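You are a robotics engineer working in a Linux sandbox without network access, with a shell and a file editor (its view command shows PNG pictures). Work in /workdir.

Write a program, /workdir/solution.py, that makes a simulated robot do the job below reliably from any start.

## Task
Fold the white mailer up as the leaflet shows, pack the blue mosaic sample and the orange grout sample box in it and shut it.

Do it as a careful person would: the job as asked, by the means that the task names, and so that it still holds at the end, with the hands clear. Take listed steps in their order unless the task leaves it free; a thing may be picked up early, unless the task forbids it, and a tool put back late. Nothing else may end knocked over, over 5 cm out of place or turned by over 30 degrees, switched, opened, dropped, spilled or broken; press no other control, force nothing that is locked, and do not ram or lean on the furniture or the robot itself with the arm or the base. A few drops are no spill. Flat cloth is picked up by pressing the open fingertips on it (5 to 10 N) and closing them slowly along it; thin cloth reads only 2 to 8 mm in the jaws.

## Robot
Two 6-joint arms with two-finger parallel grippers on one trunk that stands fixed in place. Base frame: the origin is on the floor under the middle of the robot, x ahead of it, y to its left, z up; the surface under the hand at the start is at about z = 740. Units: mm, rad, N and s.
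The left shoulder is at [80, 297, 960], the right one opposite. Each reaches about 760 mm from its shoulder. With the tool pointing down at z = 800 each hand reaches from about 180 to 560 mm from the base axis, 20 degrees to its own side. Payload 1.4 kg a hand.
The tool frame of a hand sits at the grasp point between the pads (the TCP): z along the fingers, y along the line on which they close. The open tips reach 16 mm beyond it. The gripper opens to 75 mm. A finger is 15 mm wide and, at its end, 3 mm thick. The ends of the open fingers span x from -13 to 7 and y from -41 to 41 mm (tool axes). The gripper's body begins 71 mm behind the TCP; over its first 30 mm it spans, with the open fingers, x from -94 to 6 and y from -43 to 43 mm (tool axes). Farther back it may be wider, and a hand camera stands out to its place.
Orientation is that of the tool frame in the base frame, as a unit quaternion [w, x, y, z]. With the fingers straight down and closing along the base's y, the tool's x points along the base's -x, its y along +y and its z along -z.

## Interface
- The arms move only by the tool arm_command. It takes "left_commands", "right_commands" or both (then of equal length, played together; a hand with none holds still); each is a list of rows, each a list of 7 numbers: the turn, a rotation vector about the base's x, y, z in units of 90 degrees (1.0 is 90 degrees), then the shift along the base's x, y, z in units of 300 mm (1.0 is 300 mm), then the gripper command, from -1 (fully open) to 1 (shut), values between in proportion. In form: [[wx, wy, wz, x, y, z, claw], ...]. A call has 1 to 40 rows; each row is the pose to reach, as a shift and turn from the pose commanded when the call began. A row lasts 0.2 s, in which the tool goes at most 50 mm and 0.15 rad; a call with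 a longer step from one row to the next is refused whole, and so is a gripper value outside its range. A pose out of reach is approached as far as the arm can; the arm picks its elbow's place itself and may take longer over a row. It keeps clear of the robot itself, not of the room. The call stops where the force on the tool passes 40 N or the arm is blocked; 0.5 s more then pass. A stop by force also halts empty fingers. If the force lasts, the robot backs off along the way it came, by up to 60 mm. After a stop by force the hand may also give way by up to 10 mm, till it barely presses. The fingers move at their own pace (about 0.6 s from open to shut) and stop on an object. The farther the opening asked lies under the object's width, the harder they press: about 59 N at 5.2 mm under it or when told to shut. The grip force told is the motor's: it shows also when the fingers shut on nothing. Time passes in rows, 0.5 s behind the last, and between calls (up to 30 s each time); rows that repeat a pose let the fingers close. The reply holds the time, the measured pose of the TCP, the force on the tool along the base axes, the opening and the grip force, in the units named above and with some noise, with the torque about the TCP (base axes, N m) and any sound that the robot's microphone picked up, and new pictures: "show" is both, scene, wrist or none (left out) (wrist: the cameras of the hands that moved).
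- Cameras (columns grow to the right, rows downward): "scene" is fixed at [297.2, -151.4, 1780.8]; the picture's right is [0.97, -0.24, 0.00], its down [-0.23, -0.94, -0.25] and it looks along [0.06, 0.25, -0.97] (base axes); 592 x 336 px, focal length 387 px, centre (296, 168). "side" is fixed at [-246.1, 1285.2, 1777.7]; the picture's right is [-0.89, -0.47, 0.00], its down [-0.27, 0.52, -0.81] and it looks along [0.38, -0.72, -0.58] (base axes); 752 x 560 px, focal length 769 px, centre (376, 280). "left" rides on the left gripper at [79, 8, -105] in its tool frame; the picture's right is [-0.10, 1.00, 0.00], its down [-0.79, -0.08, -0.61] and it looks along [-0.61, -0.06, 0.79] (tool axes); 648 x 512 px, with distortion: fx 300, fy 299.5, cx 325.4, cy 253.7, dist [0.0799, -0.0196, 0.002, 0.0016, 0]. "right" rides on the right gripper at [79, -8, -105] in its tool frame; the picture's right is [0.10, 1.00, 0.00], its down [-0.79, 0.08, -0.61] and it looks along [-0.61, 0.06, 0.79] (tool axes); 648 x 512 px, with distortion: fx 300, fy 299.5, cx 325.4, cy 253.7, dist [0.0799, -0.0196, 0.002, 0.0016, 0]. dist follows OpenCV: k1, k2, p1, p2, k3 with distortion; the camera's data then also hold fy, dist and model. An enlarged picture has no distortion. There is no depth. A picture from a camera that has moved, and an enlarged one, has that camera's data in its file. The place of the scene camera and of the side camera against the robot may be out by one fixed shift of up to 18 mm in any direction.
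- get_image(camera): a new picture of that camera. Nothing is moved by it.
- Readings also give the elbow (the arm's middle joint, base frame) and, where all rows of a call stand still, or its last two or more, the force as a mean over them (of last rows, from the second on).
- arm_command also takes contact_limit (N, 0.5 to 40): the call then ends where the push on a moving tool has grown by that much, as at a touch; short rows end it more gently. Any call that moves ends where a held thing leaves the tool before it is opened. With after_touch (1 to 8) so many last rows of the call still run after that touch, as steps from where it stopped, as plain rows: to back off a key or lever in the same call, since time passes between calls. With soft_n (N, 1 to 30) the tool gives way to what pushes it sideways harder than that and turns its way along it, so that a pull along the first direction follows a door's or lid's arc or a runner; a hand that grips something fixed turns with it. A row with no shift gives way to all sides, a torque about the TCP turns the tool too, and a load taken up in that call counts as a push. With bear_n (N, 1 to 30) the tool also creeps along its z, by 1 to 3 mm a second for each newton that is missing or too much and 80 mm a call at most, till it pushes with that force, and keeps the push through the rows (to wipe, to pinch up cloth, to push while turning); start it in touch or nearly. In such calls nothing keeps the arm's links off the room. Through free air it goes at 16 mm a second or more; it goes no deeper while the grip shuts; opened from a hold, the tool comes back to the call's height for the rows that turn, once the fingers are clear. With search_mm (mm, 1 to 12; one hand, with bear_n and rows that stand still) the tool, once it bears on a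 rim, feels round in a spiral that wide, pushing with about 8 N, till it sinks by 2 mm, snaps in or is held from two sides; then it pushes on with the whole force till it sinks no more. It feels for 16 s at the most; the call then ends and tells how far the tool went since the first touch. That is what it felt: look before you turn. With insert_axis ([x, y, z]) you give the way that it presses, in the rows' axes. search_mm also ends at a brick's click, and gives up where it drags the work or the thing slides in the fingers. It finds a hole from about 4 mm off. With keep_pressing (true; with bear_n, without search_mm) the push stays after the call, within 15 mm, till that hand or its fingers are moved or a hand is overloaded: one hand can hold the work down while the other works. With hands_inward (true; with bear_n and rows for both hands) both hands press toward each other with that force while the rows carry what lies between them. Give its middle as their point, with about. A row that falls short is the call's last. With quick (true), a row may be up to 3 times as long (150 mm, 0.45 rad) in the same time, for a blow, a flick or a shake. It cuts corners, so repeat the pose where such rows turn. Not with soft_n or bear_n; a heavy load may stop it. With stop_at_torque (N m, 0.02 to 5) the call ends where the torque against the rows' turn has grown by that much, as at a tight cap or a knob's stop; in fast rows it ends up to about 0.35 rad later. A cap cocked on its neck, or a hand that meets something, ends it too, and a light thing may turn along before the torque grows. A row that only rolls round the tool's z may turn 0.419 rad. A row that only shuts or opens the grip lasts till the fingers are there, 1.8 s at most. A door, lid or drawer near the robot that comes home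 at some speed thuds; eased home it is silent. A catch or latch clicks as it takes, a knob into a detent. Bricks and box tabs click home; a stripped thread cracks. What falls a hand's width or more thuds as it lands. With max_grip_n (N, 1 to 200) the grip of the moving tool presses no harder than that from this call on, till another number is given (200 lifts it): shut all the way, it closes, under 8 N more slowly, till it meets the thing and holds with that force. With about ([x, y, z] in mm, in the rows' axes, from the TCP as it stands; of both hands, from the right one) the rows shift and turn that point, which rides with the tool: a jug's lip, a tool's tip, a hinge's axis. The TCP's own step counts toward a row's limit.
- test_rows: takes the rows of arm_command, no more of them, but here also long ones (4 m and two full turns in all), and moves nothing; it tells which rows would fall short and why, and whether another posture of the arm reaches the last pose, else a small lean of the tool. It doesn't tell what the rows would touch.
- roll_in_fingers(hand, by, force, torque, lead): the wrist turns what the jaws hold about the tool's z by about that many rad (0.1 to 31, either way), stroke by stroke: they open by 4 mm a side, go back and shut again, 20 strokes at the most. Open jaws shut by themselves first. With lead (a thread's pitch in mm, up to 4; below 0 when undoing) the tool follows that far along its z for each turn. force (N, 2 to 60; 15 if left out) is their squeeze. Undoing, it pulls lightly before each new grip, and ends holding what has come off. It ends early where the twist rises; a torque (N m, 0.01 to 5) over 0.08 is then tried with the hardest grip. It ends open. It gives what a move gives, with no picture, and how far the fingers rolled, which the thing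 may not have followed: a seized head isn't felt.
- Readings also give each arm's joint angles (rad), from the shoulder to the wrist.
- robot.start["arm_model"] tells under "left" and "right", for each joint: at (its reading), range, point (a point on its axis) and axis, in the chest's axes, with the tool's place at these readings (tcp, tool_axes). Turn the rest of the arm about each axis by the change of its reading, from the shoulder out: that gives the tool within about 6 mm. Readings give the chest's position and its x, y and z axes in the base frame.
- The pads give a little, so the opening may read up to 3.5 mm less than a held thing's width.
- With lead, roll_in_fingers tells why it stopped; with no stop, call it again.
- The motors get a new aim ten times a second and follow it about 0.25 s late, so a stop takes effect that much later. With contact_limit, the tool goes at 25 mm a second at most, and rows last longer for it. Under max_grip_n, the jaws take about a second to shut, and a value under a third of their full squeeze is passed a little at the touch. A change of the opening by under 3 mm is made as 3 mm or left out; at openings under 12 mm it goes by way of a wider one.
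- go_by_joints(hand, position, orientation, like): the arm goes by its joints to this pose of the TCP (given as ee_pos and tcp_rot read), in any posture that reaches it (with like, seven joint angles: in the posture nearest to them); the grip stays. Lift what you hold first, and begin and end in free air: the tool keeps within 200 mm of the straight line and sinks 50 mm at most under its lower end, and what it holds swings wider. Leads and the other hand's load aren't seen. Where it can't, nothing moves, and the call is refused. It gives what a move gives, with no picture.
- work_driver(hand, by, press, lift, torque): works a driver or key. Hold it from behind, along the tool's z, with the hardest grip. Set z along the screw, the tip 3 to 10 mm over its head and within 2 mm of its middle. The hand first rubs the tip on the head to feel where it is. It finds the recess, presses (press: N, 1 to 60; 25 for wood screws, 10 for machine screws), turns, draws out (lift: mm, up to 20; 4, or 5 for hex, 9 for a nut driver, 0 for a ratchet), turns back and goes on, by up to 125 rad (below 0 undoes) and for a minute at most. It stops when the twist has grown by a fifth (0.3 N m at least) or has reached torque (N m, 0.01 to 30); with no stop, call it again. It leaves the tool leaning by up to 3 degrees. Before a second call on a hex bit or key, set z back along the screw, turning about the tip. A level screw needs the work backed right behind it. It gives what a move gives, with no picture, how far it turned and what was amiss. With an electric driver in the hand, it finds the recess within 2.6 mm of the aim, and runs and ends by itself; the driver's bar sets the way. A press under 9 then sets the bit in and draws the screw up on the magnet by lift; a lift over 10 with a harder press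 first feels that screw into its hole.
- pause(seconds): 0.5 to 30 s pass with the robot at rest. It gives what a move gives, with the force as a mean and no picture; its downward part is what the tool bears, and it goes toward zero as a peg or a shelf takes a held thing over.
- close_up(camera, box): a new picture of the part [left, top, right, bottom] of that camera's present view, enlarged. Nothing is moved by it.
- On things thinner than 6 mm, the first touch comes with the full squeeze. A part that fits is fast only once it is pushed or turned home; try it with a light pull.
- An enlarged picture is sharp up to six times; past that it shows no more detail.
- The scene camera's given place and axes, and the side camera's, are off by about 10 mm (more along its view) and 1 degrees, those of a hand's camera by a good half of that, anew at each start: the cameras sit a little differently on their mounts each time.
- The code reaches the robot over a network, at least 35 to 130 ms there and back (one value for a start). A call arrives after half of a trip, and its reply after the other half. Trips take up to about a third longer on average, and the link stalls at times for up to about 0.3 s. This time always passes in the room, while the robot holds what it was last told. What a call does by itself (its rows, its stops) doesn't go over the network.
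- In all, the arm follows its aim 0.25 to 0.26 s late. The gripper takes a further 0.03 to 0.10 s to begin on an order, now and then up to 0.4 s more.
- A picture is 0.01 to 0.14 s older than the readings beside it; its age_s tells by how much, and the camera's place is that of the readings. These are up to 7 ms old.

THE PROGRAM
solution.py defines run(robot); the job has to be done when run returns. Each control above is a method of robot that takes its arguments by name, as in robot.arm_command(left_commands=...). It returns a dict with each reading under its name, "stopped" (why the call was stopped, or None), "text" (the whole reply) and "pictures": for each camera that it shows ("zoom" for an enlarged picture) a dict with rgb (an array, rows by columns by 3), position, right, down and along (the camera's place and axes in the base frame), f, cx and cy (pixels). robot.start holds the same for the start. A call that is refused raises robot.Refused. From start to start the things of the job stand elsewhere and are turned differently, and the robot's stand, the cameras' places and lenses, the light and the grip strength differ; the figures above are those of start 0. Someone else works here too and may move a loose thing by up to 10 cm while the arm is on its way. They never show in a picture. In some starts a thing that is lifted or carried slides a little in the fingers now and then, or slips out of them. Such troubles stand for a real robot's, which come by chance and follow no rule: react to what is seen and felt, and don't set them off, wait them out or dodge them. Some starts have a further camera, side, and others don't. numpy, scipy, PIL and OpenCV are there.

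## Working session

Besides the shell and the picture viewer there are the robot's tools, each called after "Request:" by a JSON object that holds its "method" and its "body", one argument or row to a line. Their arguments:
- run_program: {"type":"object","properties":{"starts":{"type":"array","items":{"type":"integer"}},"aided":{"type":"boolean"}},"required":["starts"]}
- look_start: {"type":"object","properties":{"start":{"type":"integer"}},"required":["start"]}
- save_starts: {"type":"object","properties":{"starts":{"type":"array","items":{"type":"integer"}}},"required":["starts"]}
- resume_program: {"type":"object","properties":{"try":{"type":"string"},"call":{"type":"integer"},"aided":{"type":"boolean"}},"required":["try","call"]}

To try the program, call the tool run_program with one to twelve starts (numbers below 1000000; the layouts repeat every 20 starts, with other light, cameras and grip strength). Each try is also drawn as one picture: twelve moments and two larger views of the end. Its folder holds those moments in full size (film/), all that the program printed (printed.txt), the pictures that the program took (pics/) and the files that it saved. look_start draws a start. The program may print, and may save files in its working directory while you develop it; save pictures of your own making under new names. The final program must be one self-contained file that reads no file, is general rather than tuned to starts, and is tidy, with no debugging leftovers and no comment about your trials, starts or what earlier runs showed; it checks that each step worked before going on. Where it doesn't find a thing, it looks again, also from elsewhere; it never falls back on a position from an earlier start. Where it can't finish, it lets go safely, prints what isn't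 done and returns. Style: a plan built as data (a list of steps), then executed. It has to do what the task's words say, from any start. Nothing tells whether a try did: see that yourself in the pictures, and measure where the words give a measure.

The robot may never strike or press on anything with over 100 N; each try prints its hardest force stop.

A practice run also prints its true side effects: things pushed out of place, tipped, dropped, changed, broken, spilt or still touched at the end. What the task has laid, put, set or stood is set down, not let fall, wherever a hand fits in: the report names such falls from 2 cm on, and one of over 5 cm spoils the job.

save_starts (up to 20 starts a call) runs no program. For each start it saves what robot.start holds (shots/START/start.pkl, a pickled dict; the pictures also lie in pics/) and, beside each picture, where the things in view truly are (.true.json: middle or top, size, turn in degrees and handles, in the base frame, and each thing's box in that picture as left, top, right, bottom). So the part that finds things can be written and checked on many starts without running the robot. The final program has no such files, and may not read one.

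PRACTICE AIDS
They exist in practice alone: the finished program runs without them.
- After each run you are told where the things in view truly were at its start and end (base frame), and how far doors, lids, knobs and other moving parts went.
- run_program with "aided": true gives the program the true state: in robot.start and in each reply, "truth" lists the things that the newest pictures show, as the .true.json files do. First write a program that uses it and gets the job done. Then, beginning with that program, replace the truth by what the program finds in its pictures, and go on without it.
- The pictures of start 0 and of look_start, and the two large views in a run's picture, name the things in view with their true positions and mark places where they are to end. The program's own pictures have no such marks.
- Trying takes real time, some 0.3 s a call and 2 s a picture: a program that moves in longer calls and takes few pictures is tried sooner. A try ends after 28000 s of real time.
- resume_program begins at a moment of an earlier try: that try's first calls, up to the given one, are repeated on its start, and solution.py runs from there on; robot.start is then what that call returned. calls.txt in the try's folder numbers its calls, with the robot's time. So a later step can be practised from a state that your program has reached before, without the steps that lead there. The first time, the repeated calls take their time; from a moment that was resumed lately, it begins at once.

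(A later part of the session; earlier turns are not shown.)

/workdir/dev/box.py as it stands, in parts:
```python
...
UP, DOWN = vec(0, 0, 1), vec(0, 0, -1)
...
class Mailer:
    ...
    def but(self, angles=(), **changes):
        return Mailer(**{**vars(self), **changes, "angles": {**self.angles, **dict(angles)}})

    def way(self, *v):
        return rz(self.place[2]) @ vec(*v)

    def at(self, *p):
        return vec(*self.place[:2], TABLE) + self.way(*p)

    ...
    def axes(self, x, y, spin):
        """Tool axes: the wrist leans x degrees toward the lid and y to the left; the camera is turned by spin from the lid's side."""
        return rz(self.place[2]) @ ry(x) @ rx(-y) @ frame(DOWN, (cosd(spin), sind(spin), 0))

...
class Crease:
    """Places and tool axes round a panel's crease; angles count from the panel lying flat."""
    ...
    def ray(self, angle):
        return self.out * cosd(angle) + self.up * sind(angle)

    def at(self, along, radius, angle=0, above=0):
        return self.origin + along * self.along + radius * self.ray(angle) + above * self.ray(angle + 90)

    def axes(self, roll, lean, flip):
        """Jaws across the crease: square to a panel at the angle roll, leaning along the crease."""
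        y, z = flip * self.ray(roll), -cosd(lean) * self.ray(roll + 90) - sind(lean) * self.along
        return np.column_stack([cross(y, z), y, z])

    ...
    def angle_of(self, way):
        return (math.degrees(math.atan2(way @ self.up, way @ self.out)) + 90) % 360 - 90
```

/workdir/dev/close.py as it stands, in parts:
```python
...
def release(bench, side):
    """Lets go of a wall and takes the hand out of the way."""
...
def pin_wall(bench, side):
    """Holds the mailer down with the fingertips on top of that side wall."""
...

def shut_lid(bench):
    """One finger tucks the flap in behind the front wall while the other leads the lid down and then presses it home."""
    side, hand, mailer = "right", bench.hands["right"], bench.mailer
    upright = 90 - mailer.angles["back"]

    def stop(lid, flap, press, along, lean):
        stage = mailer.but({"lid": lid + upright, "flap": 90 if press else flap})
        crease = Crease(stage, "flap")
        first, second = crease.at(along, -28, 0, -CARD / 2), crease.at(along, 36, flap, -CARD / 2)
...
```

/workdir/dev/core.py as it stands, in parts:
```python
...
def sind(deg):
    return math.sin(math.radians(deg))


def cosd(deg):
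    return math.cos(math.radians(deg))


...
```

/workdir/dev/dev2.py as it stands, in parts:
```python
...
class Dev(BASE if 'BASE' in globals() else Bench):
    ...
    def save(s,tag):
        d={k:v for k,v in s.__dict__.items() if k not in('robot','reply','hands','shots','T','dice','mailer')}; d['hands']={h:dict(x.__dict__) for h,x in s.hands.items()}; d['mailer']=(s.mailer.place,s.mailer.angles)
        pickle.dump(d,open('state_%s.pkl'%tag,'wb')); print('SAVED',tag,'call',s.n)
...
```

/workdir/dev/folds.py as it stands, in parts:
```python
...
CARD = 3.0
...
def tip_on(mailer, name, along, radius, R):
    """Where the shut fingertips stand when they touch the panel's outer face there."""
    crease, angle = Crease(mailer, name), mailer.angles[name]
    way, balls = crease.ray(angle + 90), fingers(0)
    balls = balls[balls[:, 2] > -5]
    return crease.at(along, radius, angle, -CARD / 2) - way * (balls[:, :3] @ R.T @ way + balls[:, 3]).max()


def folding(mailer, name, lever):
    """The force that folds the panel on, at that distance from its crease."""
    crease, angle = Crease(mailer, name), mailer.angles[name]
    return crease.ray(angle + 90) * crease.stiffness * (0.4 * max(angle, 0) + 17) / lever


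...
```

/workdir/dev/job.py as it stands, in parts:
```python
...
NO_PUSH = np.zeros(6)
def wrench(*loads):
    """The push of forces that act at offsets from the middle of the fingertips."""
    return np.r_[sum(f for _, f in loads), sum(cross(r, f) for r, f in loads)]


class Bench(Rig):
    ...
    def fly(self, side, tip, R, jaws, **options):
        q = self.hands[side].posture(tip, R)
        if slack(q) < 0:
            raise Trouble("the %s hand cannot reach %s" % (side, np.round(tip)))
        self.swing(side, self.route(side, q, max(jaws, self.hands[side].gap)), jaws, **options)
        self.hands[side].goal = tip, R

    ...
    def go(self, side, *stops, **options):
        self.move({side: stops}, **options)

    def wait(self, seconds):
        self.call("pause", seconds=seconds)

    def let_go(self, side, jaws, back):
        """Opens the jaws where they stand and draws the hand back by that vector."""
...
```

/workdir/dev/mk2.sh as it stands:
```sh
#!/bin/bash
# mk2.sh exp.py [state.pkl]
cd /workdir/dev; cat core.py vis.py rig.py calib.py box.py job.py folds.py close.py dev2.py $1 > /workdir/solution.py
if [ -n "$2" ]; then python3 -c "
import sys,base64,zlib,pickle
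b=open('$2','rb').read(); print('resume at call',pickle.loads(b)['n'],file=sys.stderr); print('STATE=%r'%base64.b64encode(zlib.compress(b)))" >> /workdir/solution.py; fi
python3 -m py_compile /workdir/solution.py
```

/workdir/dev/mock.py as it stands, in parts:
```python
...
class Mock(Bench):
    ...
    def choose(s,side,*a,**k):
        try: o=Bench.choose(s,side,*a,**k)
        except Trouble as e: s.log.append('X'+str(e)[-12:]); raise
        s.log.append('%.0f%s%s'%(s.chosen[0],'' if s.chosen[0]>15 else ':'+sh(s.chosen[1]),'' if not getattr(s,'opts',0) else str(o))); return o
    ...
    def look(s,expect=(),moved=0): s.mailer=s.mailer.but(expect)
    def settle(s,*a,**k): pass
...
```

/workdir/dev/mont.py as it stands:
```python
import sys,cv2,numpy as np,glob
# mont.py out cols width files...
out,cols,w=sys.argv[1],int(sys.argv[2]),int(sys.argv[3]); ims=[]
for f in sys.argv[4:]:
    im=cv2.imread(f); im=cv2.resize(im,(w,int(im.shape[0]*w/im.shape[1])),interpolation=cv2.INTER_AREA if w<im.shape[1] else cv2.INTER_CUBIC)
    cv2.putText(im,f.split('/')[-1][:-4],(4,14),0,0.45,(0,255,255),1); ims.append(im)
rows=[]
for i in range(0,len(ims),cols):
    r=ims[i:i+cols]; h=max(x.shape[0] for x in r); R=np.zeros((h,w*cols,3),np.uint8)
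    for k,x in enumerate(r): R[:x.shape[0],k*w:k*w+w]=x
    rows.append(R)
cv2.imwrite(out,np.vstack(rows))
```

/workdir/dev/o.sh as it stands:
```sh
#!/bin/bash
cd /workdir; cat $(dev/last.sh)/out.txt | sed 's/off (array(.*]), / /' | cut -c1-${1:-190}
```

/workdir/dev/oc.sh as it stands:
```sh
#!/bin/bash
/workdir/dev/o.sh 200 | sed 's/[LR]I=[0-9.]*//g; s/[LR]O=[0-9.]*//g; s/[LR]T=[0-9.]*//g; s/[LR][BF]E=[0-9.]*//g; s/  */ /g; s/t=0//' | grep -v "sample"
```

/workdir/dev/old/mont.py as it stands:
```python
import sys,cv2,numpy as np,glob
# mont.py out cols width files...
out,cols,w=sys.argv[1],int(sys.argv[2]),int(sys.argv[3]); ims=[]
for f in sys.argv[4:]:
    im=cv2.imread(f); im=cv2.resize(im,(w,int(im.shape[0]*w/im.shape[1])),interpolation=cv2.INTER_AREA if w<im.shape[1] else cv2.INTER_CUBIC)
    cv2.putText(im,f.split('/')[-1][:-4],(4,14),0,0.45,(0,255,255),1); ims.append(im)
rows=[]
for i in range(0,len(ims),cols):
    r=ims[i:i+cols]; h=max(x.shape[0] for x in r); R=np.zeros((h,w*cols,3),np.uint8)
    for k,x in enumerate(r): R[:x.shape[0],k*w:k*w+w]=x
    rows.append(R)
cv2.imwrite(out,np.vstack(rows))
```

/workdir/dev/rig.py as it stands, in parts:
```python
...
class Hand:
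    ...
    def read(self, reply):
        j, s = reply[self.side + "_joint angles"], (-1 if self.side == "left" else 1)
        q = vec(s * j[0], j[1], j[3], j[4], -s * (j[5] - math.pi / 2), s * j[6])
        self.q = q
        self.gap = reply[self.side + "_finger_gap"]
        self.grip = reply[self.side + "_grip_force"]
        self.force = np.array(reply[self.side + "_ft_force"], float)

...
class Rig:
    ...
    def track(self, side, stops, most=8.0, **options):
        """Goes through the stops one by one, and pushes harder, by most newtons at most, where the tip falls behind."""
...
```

```bash
cd /workdir/dev; ./oc.sh | cut -c1-190 | tail -75
```

```text
570 wing l tip [ 59.4 56. 135.1] err [ 0.5 -0. -1.6] rot [ 0.2 -0. 0.1] F [ 1.2 -1.6 -0.7] gap 18.7 grip 0.6
571  wing box [376.4 105. 7.2] 742.0, 0) B=90.4 Fl=75.1 LW=167.1 
575  look box [375.4 104.9 7.2] 742.0, 0) B=90.3 Fl=75.1 LW=98.4 
SAVED m call 577
 choose left 24 ('reach', (66, 62, -1))
583 flap grip l tip [ 27.8 65.9 198.3] err [ 0.4 -0.1 0.9] rot [ 0.1 -0.2 -0.2] F [ 1.1 -1.6 0.7] gap 1.9 grip 59.5
 choose right 20 ('flap', (55, 6))
590 track [-0.3 -0.2 0.6] r tip [ 65.8 -131.5 132.8] err [ 0.7 -0.6 -3.7] rot [-0.9 0.2 -0.4] F [-1.5 0.8 0.2] gap 7.8 grip 0.0
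591  box [376.4 104. 7.2] 741.0, 0) Fl=75.2 LW=98.4 RW=6.8
592 track [-1.3 0.5 1. ] r tip [ 62.5 -130.2 133.5] err [ 4.1 -4.1 -3. ] rot [-0.5 0. -0.9] F [-2.3 2.9 0.9] gap 20.6 grip 0.0
593  box [374.5 102.9 6.2] 741.0, 0) Fl=74.4 LW=98.4 RW=14.2
594 track [-0.5 1.3 1.1] r tip [ 49.5 -118.7 134.6] err [-3.1 -1.4 -1.8] rot [-0.6 0.5 0.1] F [-1.3 4.2 1.5] gap 32.6 grip 0.0
595  box [373.5 102.9 6.2] 742.0, 0) B=90.9 Fl=73.9 LW=98.4 RW=46.4
596 track [0.7 0.4 0.5] r tip [ 43.2 -100.1 140.7] err [-5. 5.1 4.4] rot [0.8 0.2 0.7] F [-0.2 3.3 0.6] gap 41.6 grip 0.0
597  box [373.5 102.9 6.2] 742.0, 0) B=90.9 Fl=73.8 LW=98.4 RW=82.2
598 track [ 1.1 -0.3 0.1] r tip [ 44. -88.5 139.5] err [-2.1 3.1 3.1] rot [0.6 0.1 0.5] F [ 2.1 4.1 -0.6] gap 45.8 grip 0.3
599  box [373.5 102.9 6.2] 742.0, 0) B=90.8 Fl=74.2 LW=98.4 RW=101.8
600 track [ 1.3 -1.5 -0.2] r tip [ 43.5 -76.5 139.7] err [-1.6 4.8 3.4] rot [ 0.8 -0.1 0.3] F [ 1.1 2.2 -0.7] gap 42.7 grip 1.0
601  box [374.5 102.9 6.2] 742.0, 0) B=90.6 Fl=74.6 LW=98.4 RW=118.3
602 track [ 1.1 -1.6 -0.6] r tip [ 46.9 -71.1 140.1] err [1.1 0.7 3.7] rot [ 0.3 -0.5 -0.1] F [ 1.6 2.9 -1.1] gap 36.8 grip 0.0
603  box [375.5 102.9 7.2] 742.0, 0) B=90.6 Fl=74.8 LW=98.4 RW=130.6
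604 track [ 1.2 -1.4 -0.7] r tip [ 48.3 -63.8 136.8] err [-0.4 -0.3 0.4] rot [-0.3 -0.2 -0.1] F [ 1.6 2.7 -1.1] gap 30.7 grip 0.3
605  box [375.5 102.9 7.2] 742.0, 0) B=90.4 Fl=74.9 LW=98.4 RW=141.2
606 track [ 1.6 -0.9 -0.7] r tip [ 50.3 -59. 135.5] err [-1.6 -0.7 -0.9] rot [-0.3 0.3 -0.4] F [ 0.5 1.5 -0.3] gap 25.0 grip 0.1
607  box [375.5 102.9 7.2] 742.0, 0) B=90.4 Fl=75.0 LW=98.4 RW=150.2
608 track [ 1.8 -0.5 -0.6] r tip [ 54. -56.1 134.9] err [-0.9 -1.2 -1.5] rot [-0.1 0.1 -0.1] F [ 0.4 1.2 -0.5] gap 19.0 grip 0.7
609  box [375.5 102.9 7.2] 742.0, 0) B=90.4 Fl=75.1 LW=98.3 RW=160.0
610 wing r tip [ 54.2 -56.1 135.2] err [-0.6 -1.1 -1.2] rot [-0.1 0. -0.1] F [ 0.4 1.2 -0.5] gap 19.0 grip 0.3
611  wing box [376.5 103. 7.2] 742.0, 0) B=90.2 Fl=75.3 LW=98.3 RW=159.0
615  look box [375.4 103.9 7.2] 742.0, 0) B=90.2 Fl=75.2 LW=98.3 RW=93.6
622  look box [375.4 103.9 7.2] 741.0, 0) B=90.2 Fl=75.1 LW=98.3 RW=93.6
SAVED n call 624
 choose left 22 ('left wing', (0, 30, 210))
627 pin l tip [ -0.7 102.7 66.2] err [-0.7 2.7 -0.8] rot [0.4 0.1 0.3] F [ 0.2 -2.9 -20.2] gap 0.0 grip 45.6
 choose right 28 ('reach', (0, -45))
633 track [-0.4 -0.1 0.6] r tip [ 48.5 -1.5 195.9] err [ 2. -1.5 -3.3] rot [-0.6 -0.6 -0.8] F [-0.4 -0.1 -1.2] gap 61.8 grip 0.0
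634  box [375.4 103.9 7.2] 741.0, 0) B=90.3 Fl=86.3 F=89.5 LW=98.3 L=4.7 RW=93.5
635 track [-1.1 0. 0.7] r tip [ 38.5 -1.9 188. ] err [ 5.5 -1.9 -0.4] rot [-0.4 -1.3 -0.5] F [-0. 0.7 -2.3] gap 61.8 grip 0.0
636  box [375.4 103.9 7.2] 741.0, 0) B=91.0 Fl=91.8 F=89.5 LW=98.3 L=8.3 RW=93.5
637 track [-1.8 -0.5 2.6] r tip [ 23.1 -2.6 165.1] err [ 2.8 -2.6 -9.4] rot [-1.6 -0.8 -0.6] F [-0.2 -0.2 -0.5] gap 61.8 grip 0.0
638  box [375.4 103.9 7.2] 741.0, 0) B=91.1 Fl=76.9 F=89.5 LW=98.3 L=3.7 RW=93.5
639 track [-2.9 -0.3 1.9] r tip [ 27.5 -3.5 164.4] err [18.6 -3.5 3.1] rot [-0.6 -4.6 -1.3] F [-2.6 0.1 0.7] gap 57.3 grip 9.7
640  box [375.4 103.9 7.2] 741.0, 0) B=91.2 Fl=80.5 F=89.5 LW=98.3 L=2.2 RW=93.5
641 track [-3.4 -0.1 0.7] r tip [ 24.8 -2.5 162.3] err [26.7 -2.5 11.3] rot [-0.3 -7.2 -1.3] F [-3.8 0.2 -0.8] gap 56.2 grip 53.5
642  box [375.4 103.9 7.2] 741.0, 0) B=91.2 Fl=83.6 F=89.5 LW=98.3 L=4.3 RW=93.5
643 track [-3.5 0.2 -0.2] r tip [ 10.8 -2.5 155.7] err [25.4 -2.5 14.6] rot [ 0.1 -6.7 -1.3] F [-2.9 0.9 -3. ] gap 56.2 grip 53.1
644  box [375.4 103.9 7.2] 741.0, 0) B=91.2 Fl=84.6 F=89.5 LW=98.3 L=13.7 RW=93.5
645 track [-3.3 0.6 -1. ] r tip [ -1.2 -2.5 146.6] err [22.5 -2.5 17.8] rot [ 0.3 -5.9 -1.3] F [-1.1 1.7 -3.9] gap 56.0 grip 53.5
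646  box [375.4 103.9 7.2] 741.0, 0) B=91.2 Fl=86.1 F=89.5 LW=98.3 L=22.1 RW=93.5
647 track [-2.9 0.9 -1.7] r tip [ -9.2 -2. 138.1] err [21.3 -2. 20.5] rot [ 0.4 -6.3 -1.3] F [-0.7 1.6 -4. ] gap 56.0 grip 53.4
648  box [375.4 103.9 7.2] 741.0, 0) B=91.2 Fl=87.8 F=89.5 LW=98.3 L=28.6 RW=93.5
649 track [-2.2 1.4 -2.4] r tip [-16.3 -1.9 131.4] err [18.5 -1.9 22.2] rot [ 0.5 -6. -1.3] F [ 2.7 4.7 -7.6] gap 56.0 grip 52.5
650  box [375.4 103.9 7.2] 741.0, 0) B=91.2 Fl=87.0 F=89.5 LW=98.3 L=34.1 RW=93.5
651 track [-1.4 1.7 -2.7] r tip [-20.8 -1.7 125.1] err [17.5 -1.7 24.7] rot [ 0.5 -6.3 -1.3] F [ 4. 5.1 -7.8] gap 56.0 grip 53.5
652  box [375.4 103.9 7.2] 741.0, 0) B=91.2 Fl=87.7 F=89.5 LW=98.3 L=38.8 RW=93.5
653 track [-0.8 1.9 -2.8] r tip [-23.1 -1.5 121. ] err [19.7 -1.5 29.4] rot [ 0.6 -6.9 -1.2] F [ 4.6 6.8 -9. ] gap 56.0 grip 53.2
654  box [375.4 103.9 7.2] 741.0, 0) Fl=86.2 F=89.5 LW=98.3 L=43.5 RW=93.5
SAVED p call 654
655 track [-0.6 1. -1.6] r tip [ -6.8 -1.6 139.8] err [39.9 -1.6 45.5] rot [ 1.1 -12.2 -1.1] F [-5.4 2.3 -5.5] gap 56.2 grip 54.3
656  box [375.4 103.9 7.2] 741.0, 0) B=86.9 Fl=83.1 F=89.5 LW=98.3 L=32.9 RW=93.5
657 track [-0.9 0.8 -1.6] r tip [ 14.9 -1.1 157. ] err [63.5 -1.1 62. ] rot [ 3.4 -17. -1.6] F [-6.6 4.9 -8.4] gap 56.3 grip 54.1
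658  box [375.4 103.9 7.2] 741.0, 0) B=86.9 Fl=82.7 F=89.5 LW=98.3 L=17.7 RW=93.5
659 track [-1.1 0.6 -1.6] r tip [ 27.3 -0.7 158.3] err [77.4 -0.7 71.3] rot [ 4.8 -19.4 -2.4] F [ -6.9 6.6 -11.5] gap 56.2 grip 53.8
660  box [374.4 103.9 6.2] 741.0, 0) B=86.9 Fl=83.1 F=89.5 LW=98.3 L=9.8 RW=93.5
661 track [-1. 0.7 -1.6] r tip [ 28.7 -0. 158. ] err [79.5 -0. 80.3] rot [ 5.4 -20.8 -2.6] F [ -6.4 9.4 -15.8] gap 56.2 grip 54.2
662  box [374.4 103.9 6.2] 741.0, 0) B=86.9 Fl=83.8 F=89.5 LW=98.3 L=8.6 RW=93.5
TEXT 663 ['stopped in row 3 (right hand): the arm was blocked; the commanded pose is now the measured one'] stopped in row 3 (right hand): the arm was blocked; the commanded pose is now the 
^^^^^^^^^^^^^^^^^^^^^^^^^^^^^^^^^^^^^^^^^^^^^^^^^^^^^^^^^^^^^^^^^^^^^^^^^^^^^^^^^
 File "solution.py", line 323, in move
 self.send({s: a + [a[-1]] * rest for s, a in aims.items()}, **options)
 ~~~~~~~~~^^^^^^^^^^^^^^^^^^^^^^^^^^^^^^^^^^^^^^^^^^^^^^^^^^^^^^^^^^^^^
 File "solution.py", line 294, in send
 raise Trouble("the arm was stopped: " + halted)
<run_path>.Trouble: the arm was stopped: stopped in row 3 (right hand): the arm was blocked; the commanded pose is now the measured one
```

```bash
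cd /workdir/dev; python3 - <<'E'
s=open('close.py').read()
a=s.index('def shut_lid')
s=s[:a]+'''def astride(mailer, slope, lean):
    """Tool axes with the jaws across the lid's front crease; the finger nearer the robot stands lower by slope degrees."""
    crease = Crease(mailer, "flap")
    return crease.axes(crease.angle_of(mailer.way(cosd(slope), 0, sind(slope))), lean, -1)


def tip_lid(bench):
    """Pushes the lid half way down, so that its wings enter and it stays leaning over the mailer."""
    side, mailer = "right", bench.mailer
    upright = 90 - mailer.angles["back"]

    def stop(angle, lean):
        stage = mailer.but({"lid": angle + upright})
        R = astride(mailer, max(0, angle - 20), lean)
        return tip_on(stage, "lid", 0, 103, R), R, 0, folding(stage, "lid", 103), stage

    first, angles = mailer.angles["lid"] - upright, (8, 16, 24, 32, 40, 48)
    lean, = bench.choose(side, product((-45, -52, -38)), lambda lean: [
        (tip, R, 0, stage) for tip, R, _, _, stage in (stop(a, lean) for a in (first, *angles))], ("lid", "flap"), 22)
    tip, R = stop(first - 7, lean)[:2]
    bench.fly(side, tip - 55 * R[:, 2], R, 0)
    bench.go(side, (tip,), step=20, rest=0)
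    bench.track(side, [stop(a, lean)[:4] for a in angles], 2.5, step=12)
    bench.wait(3)
    bench.go(side, *[(*stop(a, lean)[:3], NO_PUSH) for a in (36, 22)], step=12, rest=0)
    bench.let_go(side, 0, 50 * UP)
    bench.look({"lid": 29 + upright})


def shut_lid(bench):
    """One finger tucks the flap in behind the front wall while the other leads the lid down and then presses it home."""
    side, hand, mailer = "right", bench.hands["right"], bench.mailer
    upright, rest = 90 - mailer.angles["back"], mailer.angles["flap"]

    def stop(lid, flap, press, lean):
        stage = mailer.but({"lid": lid + upright, "flap": 90 if press else flap})
        crease = Crease(stage, "flap")
        reach = 28 if press else np.clip((3 - 36 * cosd(lid + flap)) / cosd(lid), 10, 28)
        first, second = crease.at(0, -reach, 0, -CARD / 2), crease.at(0, 36, flap, -CARD / 2)
        tucking = crease.ray(flap + 90) * crease.stiffness * min(1.3 * (flap - rest), flap - rest + 8) / 36
        leading = press or max(0, 4 * (lid - start[0]) + 30 - np.linalg.norm(tucking) * (36 + 124 * cosd(flap))) / (124 - reach)
        if press:
            second, tucking = first + mailer.way(-40 * cosd(flap), 0, 40 * sind(flap)), 0 * UP
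        R, half = crease.axes(crease.angle_of(second - first) + 180, lean, -1), (second - first) / 2
        push = wrench((-half, crease.up * leading), (half, tucking))
        return first + half + 6 * abs(sind(lean)) * crease.ray(crease.angle_of(half) - 90), R, 2 * np.linalg.norm(half), push, stage

    start = mailer.angles["lid"] - upright, rest, 0
    course = [(start[0] + t * (54 - start[0]), rest + u * (113 - rest), 0) for t, u in ((0.2, 0.24), (0.4, 0.48), (0.6, 0.72), (0.8, 0.9), (1, 1))]
    course += [(59, 114, 0), (64, 114, 0), (68, 108, 0)]
    home = [(71, -20, 3), (75, 0, 3), (82, 10, 4), (88, 12, 5), (90, 12, 10), (90, 12, 16)]
    lean, = bench.choose(side, product((-45, -52, -38)), lambda lean: [
        (tip, R, gap, stage) for tip, R, gap, _, stage in (stop(*key, lean) for key in [start, *course[::2], *home[::2]])], ("lid", "flap"), 22)
    tip, R, gap, _, _ = stop(*start, lean)
    bench.fly(side, tip + 35 * UP, R, gap + 4)
    bench.go(side, (tip + 8 * UP,), step=15)
    bench.settle(side)
    bench.track(side, [stop(*key, lean)[:4] for key in course], 3.5, step=12, rest=1)
    bench.save("p")
    bench.track(side, [stop(*key, lean)[:4] for key in home], 2, step=12, rest=1)
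    bench.wait(8)
    bench.let_go(side, hand.gap, 60 * UP)
    bench.look({"lid": 90 + upright, "flap": 88})
'''
open('close.py','w').write(s)
E
cat > x1.py <<'E'
def exp(g):
    g.verbose=True; pin_wall(g,'left'); tip_lid(g); g.save('o'); shut_lid(g); release(g,'left'); g.look(); g.wait(10); g.look(); g.save('q')
E
./mk2.sh x1.py ../runs/073_start3/state_n.pkl; python3 dry2.py -v 3 | cut -c1-150 | head -40
```

```text
   choose left 22 ('left wing', (0, 30, 210))
627    pin l tip [ -0.1 100.   67. ] err [-0.1  0.   0. ] rot [ 0.  0. -0.] F [-0.1 -0.  -0.1] gap 0 grip 50
   choose right 26 ('flap', (-45,))
630    track [-0. -0. -0.] r tip [ 54.7   0.  167.3] err [0.1 0.  0.1] rot [ 0. -0. -0.] F [-0.1  0.  -0.1] gap 0 grip 50
631    track [-0. -0. -0.] r tip [ 40.6   0.  165. ] err [0.1 0.  0.1] rot [ 0. -0. -0.] F [-0.1  0.  -0.1] gap 0 grip 50
632    track [-0. -0. -0.] r tip [ 26.9   0.  160.8] err [0.1 0.  0.1] rot [ 0. -0. -0.] F [-0.1  0.  -0.1] gap 0 grip 50
633    track [-0. -0. -0.] r tip [ 13.8   0.  154.8] err [0.1 0.  0.1] rot [ 0. -0. -0.] F [-0.   0.  -0.1] gap 0 grip 50
634    track [-0. -0. -0.] r tip [  1.8   0.  146.9] err [0.1 0.  0.1] rot [ 0. -0. -0.] F [-0.   0.1 -0.2] gap 0 grip 50
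635    track [-0.1 -0.1 -0. ] r tip [ -9.1   0.  137.5] err [0.1 0.  0.1] rot [ 0. -0. -0.] F [ 0.1  0.2 -0.3] gap 0 grip 50
SAVED o call 639
   choose right 32 ('right wing', (-45,))
642    track [-0. -0. -0.] r tip [-14.    0.1 154.2] err [0.1 0.1 0.1] rot [ 0. -0. -0.] F [-0.1  0.  -0.1] gap 47.3054691817715 grip 12
643    track [-0. -0. -0.] r tip [-18.8   0.1 143.2] err [0.1 0.1 0.1] rot [ 0. -0. -0.] F [-0.1  0.  -0.1] gap 46.48304555082216 grip 12
644    track [-0. -0. -0.] r tip [-23.6   0.1 133.8] err [0.1 0.1 0.1] rot [ 0. -0. -0.] F [-0.   0.1 -0.2] gap 42.90106137517653 grip 12
645    track [-0. -0. -0.] r tip [-27.7   0.  124.8] err [0.1 0.  0.1] rot [ 0. -0. -0.] F [ 0.   0.1 -0.3] gap 40.049499934877105 grip 12
646    track [-0. -0. -0.] r tip [-31.7   0.  116.1] err [0.  0.  0.1] rot [ 0. -0. -0.] F [ 0.2  0.3 -0.4] gap 38.409390348021525 grip 12
647    track [-0.  -0.1 -0. ] r tip [-35.5   0.  107.5] err [0.  0.  0.1] rot [ 0. -0. -0.] F [ 0.3  0.4 -0.5] gap 37.9703828045018 grip 12
648    track [-0.  -0.1 -0. ] r tip [-38.9   0.   98.7] err [0. 0. 0.] rot [ 0. -0. -0.] F [ 0.4  0.4 -0.6] gap 37.97038280450186 grip 12
649    track [-0.1 -0.1 -0. ] r tip [-42.7   0.   91.7] err [0. 0. 0.] rot [ 0. -0. -0.] F [ 0.4  0.4 -0.6] gap 40.56494998078349 grip 12
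SAVED p call 649
650    track [-0. -0. -0.] r tip [-46.7   0.   94.4] err [0.1 0.  0.1] rot [ 0. -0. -0.] F [ 0.   0.1 -0.3] gap 39.999999999999986 grip 12
651    track [-0. -0. -0.] r tip [-48.5   0.1  95.1] err [0.1 0.1 0.1] rot [ 0. -0. -0.] F [-0.1  0.  -0.1] gap 39.999999999999986 grip 12
652    track [-0. -0. -0.] r tip [-49.9   0.1  87. ] err [0.1 0.1 0. ] rot [ 0. -0. -0.] F [-0.1 -0.  -0. ] gap 40.00000000000002 grip 12
653    track [-0. -0.  0.] r tip [-50.7   0.1  77.7] err [0.1 0.1 0. ] rot [ 0. -0. -0.] F [-0.1 -0.  -0. ] gap 39.99999999999997 grip 12
654    track [-0.  -0.1  0. ] r tip [-50.8   0.1  74.3] err [0.1 0.1 0. ] rot [ 0. -0. -0.] F [-0.1 -0.  -0. ] gap 39.99999999999997 grip 12
655    track [-0.1 -0.1  0. ] r tip [-50.8   0.1  74.3] err [0.1 0.1 0. ] rot [ 0. -0. -0.] F [-0.1 -0.  -0. ] gap 39.99999999999997 grip 12
SAVED q call 662
resume at call 624
```

Request:
{"method": "resume_program", "body": {
  "try": "073_start3",
  "call": 624,
  "aided": true
}}

```text
start 3: the program ran to its end; ended at 826 s after 81 calls; force stops 0; side effects: none; picture: runs/074_start3/film.png
truly, at the start (base frame, mm): white mailer middle [397.0, 145.0, 741.0], turned -91.0 degrees; blue mosaic sample middle [439.0, -185.0, 760.0], turned -83.0 degrees; white mailer inside top [401.0, 145.0, 743.0], turned -91.0 degrees; orange grout sample box middle [528.0, -176.0, 761.0], turned -88.0 degrees; white mailer front wall middle [302.0, 147.0, 741.0], turned to 0.0 degrees (shut 90.0, open 0.0); white mailer left front ear middle [305.0, 275.0, 741.0], turned to -0.0 degrees (shut 90.0, open 0.0); white mailer left outer wall middle [400.0, 280.0, 741.0], turned to 0.0 degrees (shut 90.0, open 0.0); white mailer left wall top middle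 [400.0, 314.0, 741.0], turned to 0.0 degrees (shut 90.0, open 0.0); white mailer back wall middle [493.0, 143.0, 741.0], turned to -0.0 degrees (shut 90.0, open 0.0); white mailer left back ear middle [494.0, 271.0, 741.0], turned to 0.0 degrees (shut 90.0, open 0.0); white mailer right front ear middle [300.0, 18.0, 741.0], turned to -0.0 degrees (shut 90.0, open 0.0); white mailer left inner wall middle [401.0, 349.0, 741.0], turned to 0.0 degrees (shut 90.0, open 0.0); white mailer right outer wall middle [394.0, 10.0, 741.0], turned to 0.0 degrees (shut 90.0, open 0.0); blue work shorts middle [514.0, -368.0, 772.0], its own corners (two of the hem, then the upper outer ends) [[554.0, -320.0, 741.0], [444.0, -340.0, 741.0], [427.0, -317.0, 766.0], [557.0, -277.0, 745.0]], the middle of its top edge [429.0, -360.0, 785.0], 20% lying open; white mailer right wall top middle [393.0, -25.0, 741.0], turned to 0.0 degrees (shut 90.0, open 0.0); white mailer right back ear middle [489.0, 14.0, 741.0], turned to 0.0 degrees (shut 90.0, open 0.0)
truly, at the end (base frame, mm): white mailer middle [379.0, 98.0, 741.0], turned -83.0 degrees; blue mosaic sample middle [381.0, 138.0, 751.0], turned -172.0 degrees; orange grout sample box middle [385.0, 64.0, 752.0], turned -172.0 degrees; white mailer lid middle [379.0, 98.0, 802.0], turned to 90.9 degrees (shut 90.0, open 0.0); white mailer front wall middle [315.0, 90.0, 773.0], turned to 89.2 degrees (shut 90.0, open 0.0); white mailer tuck flap middle [318.0, 91.0, 772.0], turned to 88.7 degrees (shut 90.0, open 0.0); white mailer right wall top middle [391.0, -2.0, 805.0], turned to 80.6 degrees (shut 90.0, open 0.0); white mailer right inner wall middle [390.0, 2.0, 775.0], turned to 98.7 degrees (shut 90.0, open 0.0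); white mailer left wall top middle [367.0, 197.0, 805.0], turned to 86.4 degrees (shut 90.0, open 0.0); white mailer right outer wall middle [391.0, -5.0, 773.0], turned to 89.6 degrees (shut 90.0, open 0.0); white mailer left lid wing middle [368.0, 186.0, 779.0], turned to 98.2 degrees (shut 90.0, open 0.0); white mailer back wall middle [442.0, 105.0, 773.0], turned to 91.2 degrees (shut 90.0, open 0.0); white mailer left front ear middle [332.0, 193.0, 772.0], turned to 89.6 degrees (shut 90.0, open 0.0); white mailer left inner wall middle [368.0, 194.0, 774.0], turned to 93.0 degrees (shut 90.0, open 0.0); white mailer left outer wall middle [367.0, 201.0, 773.0], turned to 89.6 degrees (shut 90.0, open 0.0); sample board middle [484.0, -181.0, 746.0], turned -85.0 degrees
truly, parts that move: white mailer front wall turns from 90 (shut) to 0 (open) degrees: 0 at the start, 0 to 89.5 on the way, 89.2 at the end; white mailer left front ear turns from 90 (shut) to 0 (open) degrees: -0 at the start, -0 to 90 on the way, 89.6 at the end; white mailer left outer wall turns from 90 (shut) to 0 (open) degrees: 0 at the start, 0 to 90.4 on the way, 89.6 at the end; white mailer left wall top turns from 90 (shut) to 0 (open) degrees: 0 at the start, 0 to 88.1 on the way, 86.4 at the end; white mailer back wall turns from 90 (shut) to 0 (open) degrees: -0 at the start, -0 to 91.2 on the way, 91.2 at the end; white mailer left back ear turns from 90 (shut) to 0 (open) degrees: 0 at the start, 0 to 0 on the way, 0 at the end; white mailer right front ear turns from 90 (shut) to 0 (open) degrees: -0 at the start, -0 to 89.6 on the way, 89.6 at the end; white mailer left inner wall turns from 90 (shut) to 0 (open) degrees: 0 at the start, 0 to 93 on the way, 93 at the end
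```

```bash
cd /workdir/dev; mkdir -p bak; cp *.py bak/; ./oc.sh | sed 's/LW=[0-9.]*//; s/RW=[0-9.]*//; s/box \[.*\] 74[0-9].0,//' | cut -c1-150 | tail -60
```

```text
resume off 0.002
 choose left 22 ('left wing', (0, 30, 210))
631 pin l tip [ -1.5 102.4 66.1] err [-1.5 2.4 -0.9] rot [1.3 0.4 0.1] F [ 0.3 -3.1 -21.5] gap 0.0 grip 44.9
 choose right 26 ('flap', (-45,))
634 track [-0.1 -0.2 0.2] r tip [ 55.5 0.5 166.7] err [ 0.8 0.5 -0.5] rot [ 0.1 -0.5 -0.2] F [-1. -0. -0.5] gap 0.0 grip 45.4
635   0) B=90.9 Fl=75.1 F=89.5  L=7.4 
636 track [-0.5 -0.5 0.4] r tip [ 43.5 0.5 164.7] err [ 3.1 0.5 -0.2] rot [-0. -0.8 -0.4] F [-1.4 -0.1 -0.3] gap 0.0 grip 45.2
637   0) B=91.2 Fl=75.1 F=89.5  L=12.5 
638 track [-0.9 -0.5 0.2] r tip [ 30.1 0.2 162.8] err [3.3 0.2 2. ] rot [ 0.2 -0.8 -0.4] F [-1.7 0. -0.8] gap 0.0 grip 45.3
639   0) B=91.2 Fl=75.1 F=89.5  L=19.7 
640 track [-0.9 -0.3 -0.1] r tip [ 14.7 -0.2 156.4] err [ 0.9 -0.2 1.7] rot [-0.2 -0.5 -0.2] F [-1.6 0.2 -0.9] gap 0.0 grip 45.2
641   0) B=91.2 Fl=75.1 F=89.5  L=28.5 
642 track [-0.9 -0.2 -0.3] r tip [ 2.5 0.3 148.4] err [0.8 0.3 1.5] rot [-0.1 -0. -0.4] F [-1. 0.9 -1.9] gap 0.0 grip 45.5
643   0) B=91.2 Fl=75.1 F=89.5  L=36.5 
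644 track [-0.9 -0. -0.6] r tip [ -8.7 -0.2 138.5] err [ 0.5 -0.2 1.1] rot [-0. -0.4 -0. ] F [-1.4 0.3 -1.8] gap 0.0 grip 44.8
645   0) B=91.2 Fl=75.1 F=89.5  L=45.1 
651  look  0) B=91.1 Fl=75.1 F=89.5  L=24.2 
SAVED o call 653
 choose right 32 ('right wing', (-45,))
658 track [-0.1 0. -0.4] r tip [-10.1 0.7 161.5] err [1.1 0.7 2.4] rot [-0.1 -0.3 -0.3] F [ 0.9 1. -2.1] gap 45.8 grip 0.2
659   0) B=90.9 Fl=85.8 F=89.5  L=29.6 
660 track [-0.5 -0.3 0.2] r tip [-14.2 0.1 144.7] err [ 2.6 0.1 -1.6] rot [-0.4 -0.8 -0.1] F [ 1.6 0.8 -2.8] gap 45.8 grip 0.6
661   0) B=90.9 Fl=101.4 F=89.5  L=34.8 
662 track [-0.8 -0.3 -0.1] r tip [-19.7 0.1 138.2] err [3.2 0.1 2.3] rot [-0.2 -1.3 -0.6] F [ 1.9 0.4 -2.6] gap 42.9 grip 0.0
663   0) B=90.9 Fl=108.1 F=89.5  L=39.9 
664 track [-1.1 -0.2 -0.2] r tip [-25.2 -0.3 127.6] err [ 2.8 -0.3 1.7] rot [-0.4 -1.1 -0.8] F [ 1.9 0. -2.1] gap 39.8 grip 0.3
665   0) B=90.9 Fl=113.9 F=89.5  L=45.4 
TEXT 666 ['stopped in row 3 (right hand): the held thing left the tool; the commanded pose is now the measured one'] stopped in row 3 (right hand): th
667 track [-1.2 0.4 -0.8] r tip [-30.2 -1.3 118.4] err [ 2.5 -1.3 2.4] rot [-0.7 -1.2 -0.7] F [ 1.3 -0.3 -1.4] gap 38.6 grip 0.8
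668   0) Fl=111.2 F=89.5  L=53.2 
669 track [-1.2 1.2 -1.4] r tip [-33.7 -2.3 109.7] err [ 2.9 -2.3 2.3] rot [-0.2 -0.9 -0.6] F [ 4.9 3.7 -6.8] gap 37.6 grip 0.8
670   0) Fl=112.4 F=89.5  L=57.8 
671 track [-1.6 1.2 -1.1] r tip [-38.7 -1.8 97.3] err [ 1.2 -1.8 -1.3] rot [-0.7 -0.4 -0.7] F [ 3. 2.2 -4. ] gap 37.9 grip 2.6
672   0) Fl=111.1 F=89.5  L=64.5 
673 track [-1.6 1.3 -1. ] r tip [-44. -1.3 90.1] err [-0.3 -1.3 -1.6] rot [-0. -0.1 -0.5] F [ 2.1 2.5 -4.3] gap 41.8 grip 1.3
674   0) Fl=104.6 F=89.5  L=69.4 
SAVED p call 674
675 track [-0. 0.1 0.7] r tip [-50.5 -3.8 88.6] err [-2.8 -3.8 -5.7] rot [-1.1 1. -0.4] F [-2.1 -1.2 -0.3] gap 38.9 grip 0.2
676   0) Fl=100.9 F=89.5  L=74.9 
677 track [-0.1 0.5 1.5] r tip [-51.2 -4.3 89.6] err [-1.7 -4.3 -5.4] rot [-1.3 0.9 -0.5] F [-1.3 -0.7 0.6] gap 38.7 grip 0.4
678   0) Fl=99.2 F=89.5  L=78.1 
679 track [-0.3 0.9 1.8] r tip [-50.7 -4.3 83.1] err [ 0.3 -4.3 -3.9] rot [-0.7 -0. -0.5] F [-1.5 -1. 0.3] gap 38.7 grip 0.0
680   0) Fl=95.1 F=89.5  L=84.1 
681 track [-0.2 0.7 1.9] r tip [-53.1 -3.3 72.2] err [-1.3 -3.3 -5.5] rot [-1.2 0.1 -0.5] F [-1.1 -1. 0.6] gap 38.7 grip 0.0
682   0) Fl=89.2 F=89.1  L=90.5 
683 track [-0.2 0.9 1.8] r tip [-52.1 -2.9 71.7] err [-0.2 -2.9 -2.6] rot [-1.3 -0. -0.2] F [-0.5 0.1 -5.1] gap 38.6 grip 0.1
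684   0) Fl=88.7 F=89.2  L=90.9 
685 track [-0.3 1.1 1.6] r tip [-51.6 -2.9 72.1] err [ 0.3 -2.9 -2.2] rot [-1.2 -0.2 -0.4] F [-1.2 -1.1 -9.2] gap 38.6 grip 0.0
686   0) Fl=88.7 F=89.2  L=90.9 
691  look  0) B=91.2 Fl=88.7 F=89.2  L=90.9 
698  look  0) B=91.2 Fl=88.7 F=89.2  L=90.9 
703  look  0) B=91.2 Fl=88.7 F=89.2  L=90.9 
SAVED q call 705
```

View /workdir/runs/074_start3/film.png

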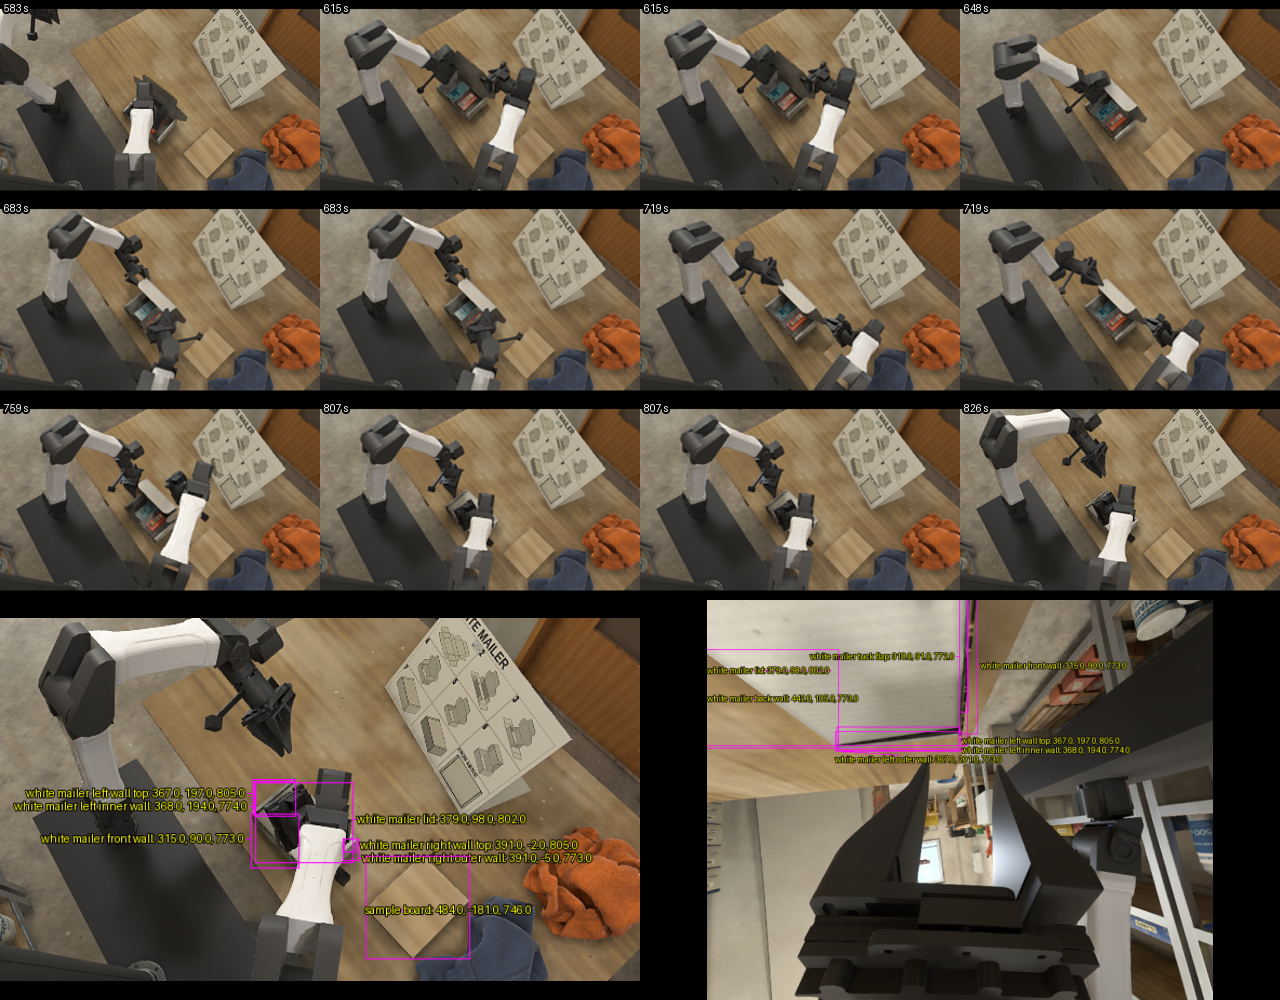

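```bash
cd /workdir/dev; cat calib.py; ls ../runs/*/look_*.pkl | awk -F/ '{print $3}' | uniq -c | tail -24 | tr '\n' ' '; python3 mont.py /tmp/m.png 5 330 ../shots/{0,1,2,3,4,5,6,7,8,9,10,11,12,13,14,15,16,17,18,19}/pics/*scene.png
```

```text
# ---------------------------------------------------------------- the flat blank as a calibration target

OUTLINE = [
    [(-126.7, 11), (-126.7, 100)], [(-124.5, 100), (-122.5, 135)], [(-122, 135), (-110, 159.5), (-70, 159.5)],
    [(-65.5, 160), (-65.5, 166.5)], [(-61.7, 168), (-58.2, 233.6), (-46, 233.6)], [(-21, 233.6), (21, 233.6)],
    [(46, 233.6), (58.2, 233.6), (61.7, 168)], [(65.5, 166.5), (65.5, 160)],
    [(70, 159.6), (110.2, 159.6), (122.5, 135)], [(123, 135), (125, 100)],
    [(131, 97.5), (135.2, 109.5), (147.5, 122.6), (165.8, 136.3), (183, 146), (227.5, 146), (245, 92)],
    [(254, 87.5), (290, 87.5)], [(309.5, 67), (309.5, 0)],
    [(46.8, 99), (20.5, 99), (20.5, 94.6), (46.8, 94.6), (46.8, 99)],
    [(-20.5, 99), (-46.8, 99), (-46.8, 94.6), (-20.5, 94.6), (-20.5, 99)]]
APEXES = np.array([[5.5, -38.7, -0.5], [5.5, 38.7, -0.5]])


def outline_points():
    points, normals = [], []
    for line in OUTLINE:
        for a, b in zip(np.array(line, float), np.array(line[1:], float)):
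            length = np.linalg.norm(b - a)
            t = (b - a) / length
            for s in np.arange(1.5, length - 1.2, 3):
                for m in (1, -1):
                    points.append([a[0] + s * t[0], m * (a[1] + s * t[1]), 3])
                    normals.append([-t[1], m * t[0], 0])
    return np.array(points), np.array(normals)


def fit_blank(pic, p, C, reaches=(34, 24, 14, 8, 4, 3)):
    """Refines a camera's pose (p, C) in the blank's frame; returns it with the count of matched edge points."""
    P, N = outline_points()
    blue = cv2.GaussianBlur(pic["rgb"][..., 2].astype(np.float32), (0, 0), 0.7)
    dark = (cv2.GaussianBlur(pic["rgb"].max(2), (0, 0), 1.5) < 60).astype(np.uint8)
    dark = cv2.dilate(cv2.morphologyEx(dark, cv2.MORPH_OPEN, np.ones((9, 9))), np.ones((11, 11)))
    size = vec(*blue.shape[::-1])
    index = np.arange(len(P))
    for reach in reaches:
        uv = project(pic, (P - p) @ C)
        along = project(pic, (P + np.cross(N, [0, 0, 0.5]) - p) @ C) - uv
        n = along[:, ::-1] * [1, -1] / (np.linalg.norm(along, axis=1)[:, None] + 1e-9)
        n *= np.sign(((project(pic, (P + 0.5 * N - p) @ C) - uv) * n).sum(1))[:, None]
        s = np.arange(-reach - 1, reach + 1.01, 0.5)
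        line = uv[:, None] + s[None, :, None] * n[:, None]
        profile = sample(blue, line)
        fall = (profile[:, :-2] - profile[:, 2:]) * (1 - sample(dark, line, 0)[:, 1:-1])
        k = np.clip(np.argmax(fall * (1 - 0.5 * (s[1:-1] / reach) ** 2), 1), 1, fall.shape[1] - 2)
        a, b, c = fall[index, k - 1], fall[index, k], fall[index, k + 1]
        found = uv + n * (s[1:-1][k] + 0.5 * np.clip(0.5 * (a - c) / np.minimum(a - 2 * b + c, -1e-3), -1, 1))[:, None]
        seen = ((P - p) @ C[:, 2] > 30) & (uv > 4).all(1) & (uv < size - 4).all(1) & (b > 6)

        def miss(x):
            return ((project(pic, (P - p - x[:3]) @ rot(x[3:] / 200) @ C) - found) * n).sum(1)

        for _ in range(4):
            r = miss(np.zeros(6))
            J = np.column_stack([(miss(e) - r) / 1e-3 for e in np.eye(6) * 1e-3])
            w = seen / (1 + (r / max(0.5, reach / 6)) ** 2) ** 2
            information = J.T @ (J * w[:, None])
            x = -np.linalg.solve(information + 0.01 * np.eye(6), J.T @ (w * r))
            p, C = p + x[:3], rot(x[3:] / 200) @ C
    good = seen & (np.abs(r) < 1.2)
    return p, C, information, good.sum(), good.sum() / max(seen.sum(), 1)


def find_apexes(pics):
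    """Pixels of the two open fingertips, from pictures with changing backgrounds."""
    steady = np.percentile([pic["rgb"][..., 2] for pic in pics], 85, axis=0).astype(np.float32)
    out = []
    for a, b in ((170, 328), (328, 490)):
        part = steady[150:300, a:b]
        level = (np.percentile(part[-25:], 5) + np.median(part[:30])) / 2
        big = cv2.resize(part, None, fx=8, fy=8, interpolation=cv2.INTER_CUBIC)
        _, labels, stats, _ = cv2.connectedComponentsWithStats((big < level).astype(np.uint8))
        v, u = np.nonzero(labels == 1 + np.argmax(stats[1:, 4]))
        out.append((a + (u[v < v.min() + 8].mean() + 0.5) / 8, 150 + v.min() / 8))
    return np.array(out)


def adjust(rig, shots, place):
    """Fits both arms' errors and the blank's place (x, y, heading) to the shots."""
    sides, n = list(shots), len(ERROR_PRIOR)
    apexes = {s: find_apexes([shot["pic"] for shot in shots[s]]) for s in sides if len(shots[s]) >= 3}

    def misfit(x, side):
        hand, error = rig.hands[side], ERROR_PRIOR + x[:n] * ERROR_SIGMA
        origin, B = vec(place[0] + x[n], place[1] + x[n + 1], TABLE), rz(place[2] + x[n + 2] / 4)
        lens_p, lens_C = hand.lens(error)
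        out = [x[:n]]
        for shot in shots[side]:
            tip, R = hand.model(shot["q"], shot["lean"], error)
            E = B.T @ R @ lens_C @ shot["C"].T
            out.append(shot["weight"] @ vec(*(B.T @ (tip + R @ lens_p - origin) - shot["p"]), 200 * E[2, 1], 200 * E[0, 2], 200 * E[1, 0]))
        if side in apexes:
            out.append(3 * (project(shots[side][0]["pic"], (APEXES - lens_p) @ lens_C) - apexes[side]).ravel())
        return np.concatenate(out)

    x = np.concatenate([(rig.hands[s].error - ERROR_PRIOR) / ERROR_SIGMA for s in sides] + [np.zeros(3)])
    for _ in range(4):
        H, g = np.diag([0.0] * (len(x) - 3) + [0.003] * 3), np.zeros(len(x))
        for k, s in enumerate(sides):
            own = np.r_[k * n:k * n + n, len(x) - 3:len(x)]
            r = misfit(x[own], s)
            J = np.column_stack([(misfit(x[own] + e, s) - r) / 1e-3 for e in np.eye(n + 3) * 1e-3])
            w = np.ones(len(r))
            w[n:] = 1 / np.sqrt(1 + (r[n:] / 2) ** 2)
            H[np.ix_(own, own)] += J.T @ (J * w[:, None])
            g[own] += J.T @ (w * r)
        x -= np.linalg.solve(H, g)
    for k, s in enumerate(sides):
        rig.hands[s].error = ERROR_PRIOR + x[k * n:k * n + n] * ERROR_SIGMA
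        rig.hands[s].misfit = np.sqrt(np.mean(misfit(np.r_[x[k * n:k * n + n], x[-3:]], s)[n:] ** 2))
    return place + x[-3:] * [1, 1, 0.25]


def shot_of(hand, pic, place):
    origin, B = vec(place[0], place[1], TABLE), rz(place[2])
    p, C = hand.camera()
    p, C, information, count, share = fit_blank(pic, B.T @ (p - origin), B.T @ C)
    if count < 100 or share < 0.6:
        return None
    spread = np.linalg.inv(information + 1e-4 * np.eye(6)) * 2 + np.diag([0.6] * 3 + [0.4] * 3) ** 2
    return dict(pic=pic, q=hand.q.copy(), lean=hand.lean(), p=p, C=C, weight=np.linalg.cholesky(np.linalg.inv(spread)).T)
      2 046_start3       1 048_start3       1 049_start3      15 050_start3       2 051_start3       1 052_start3       1 053_start3       4 054_start3       4 055_start3       3 056_start3       4 058_start3       1 063_start3       1 064_start3       6 065_start1       4 065_start10       4 065_start4       5 066_start3       4 068_start3       8 069_start3       4 070_start3       3 071_start3       1 072_start3       7 073_start3       4 074_start3 
```

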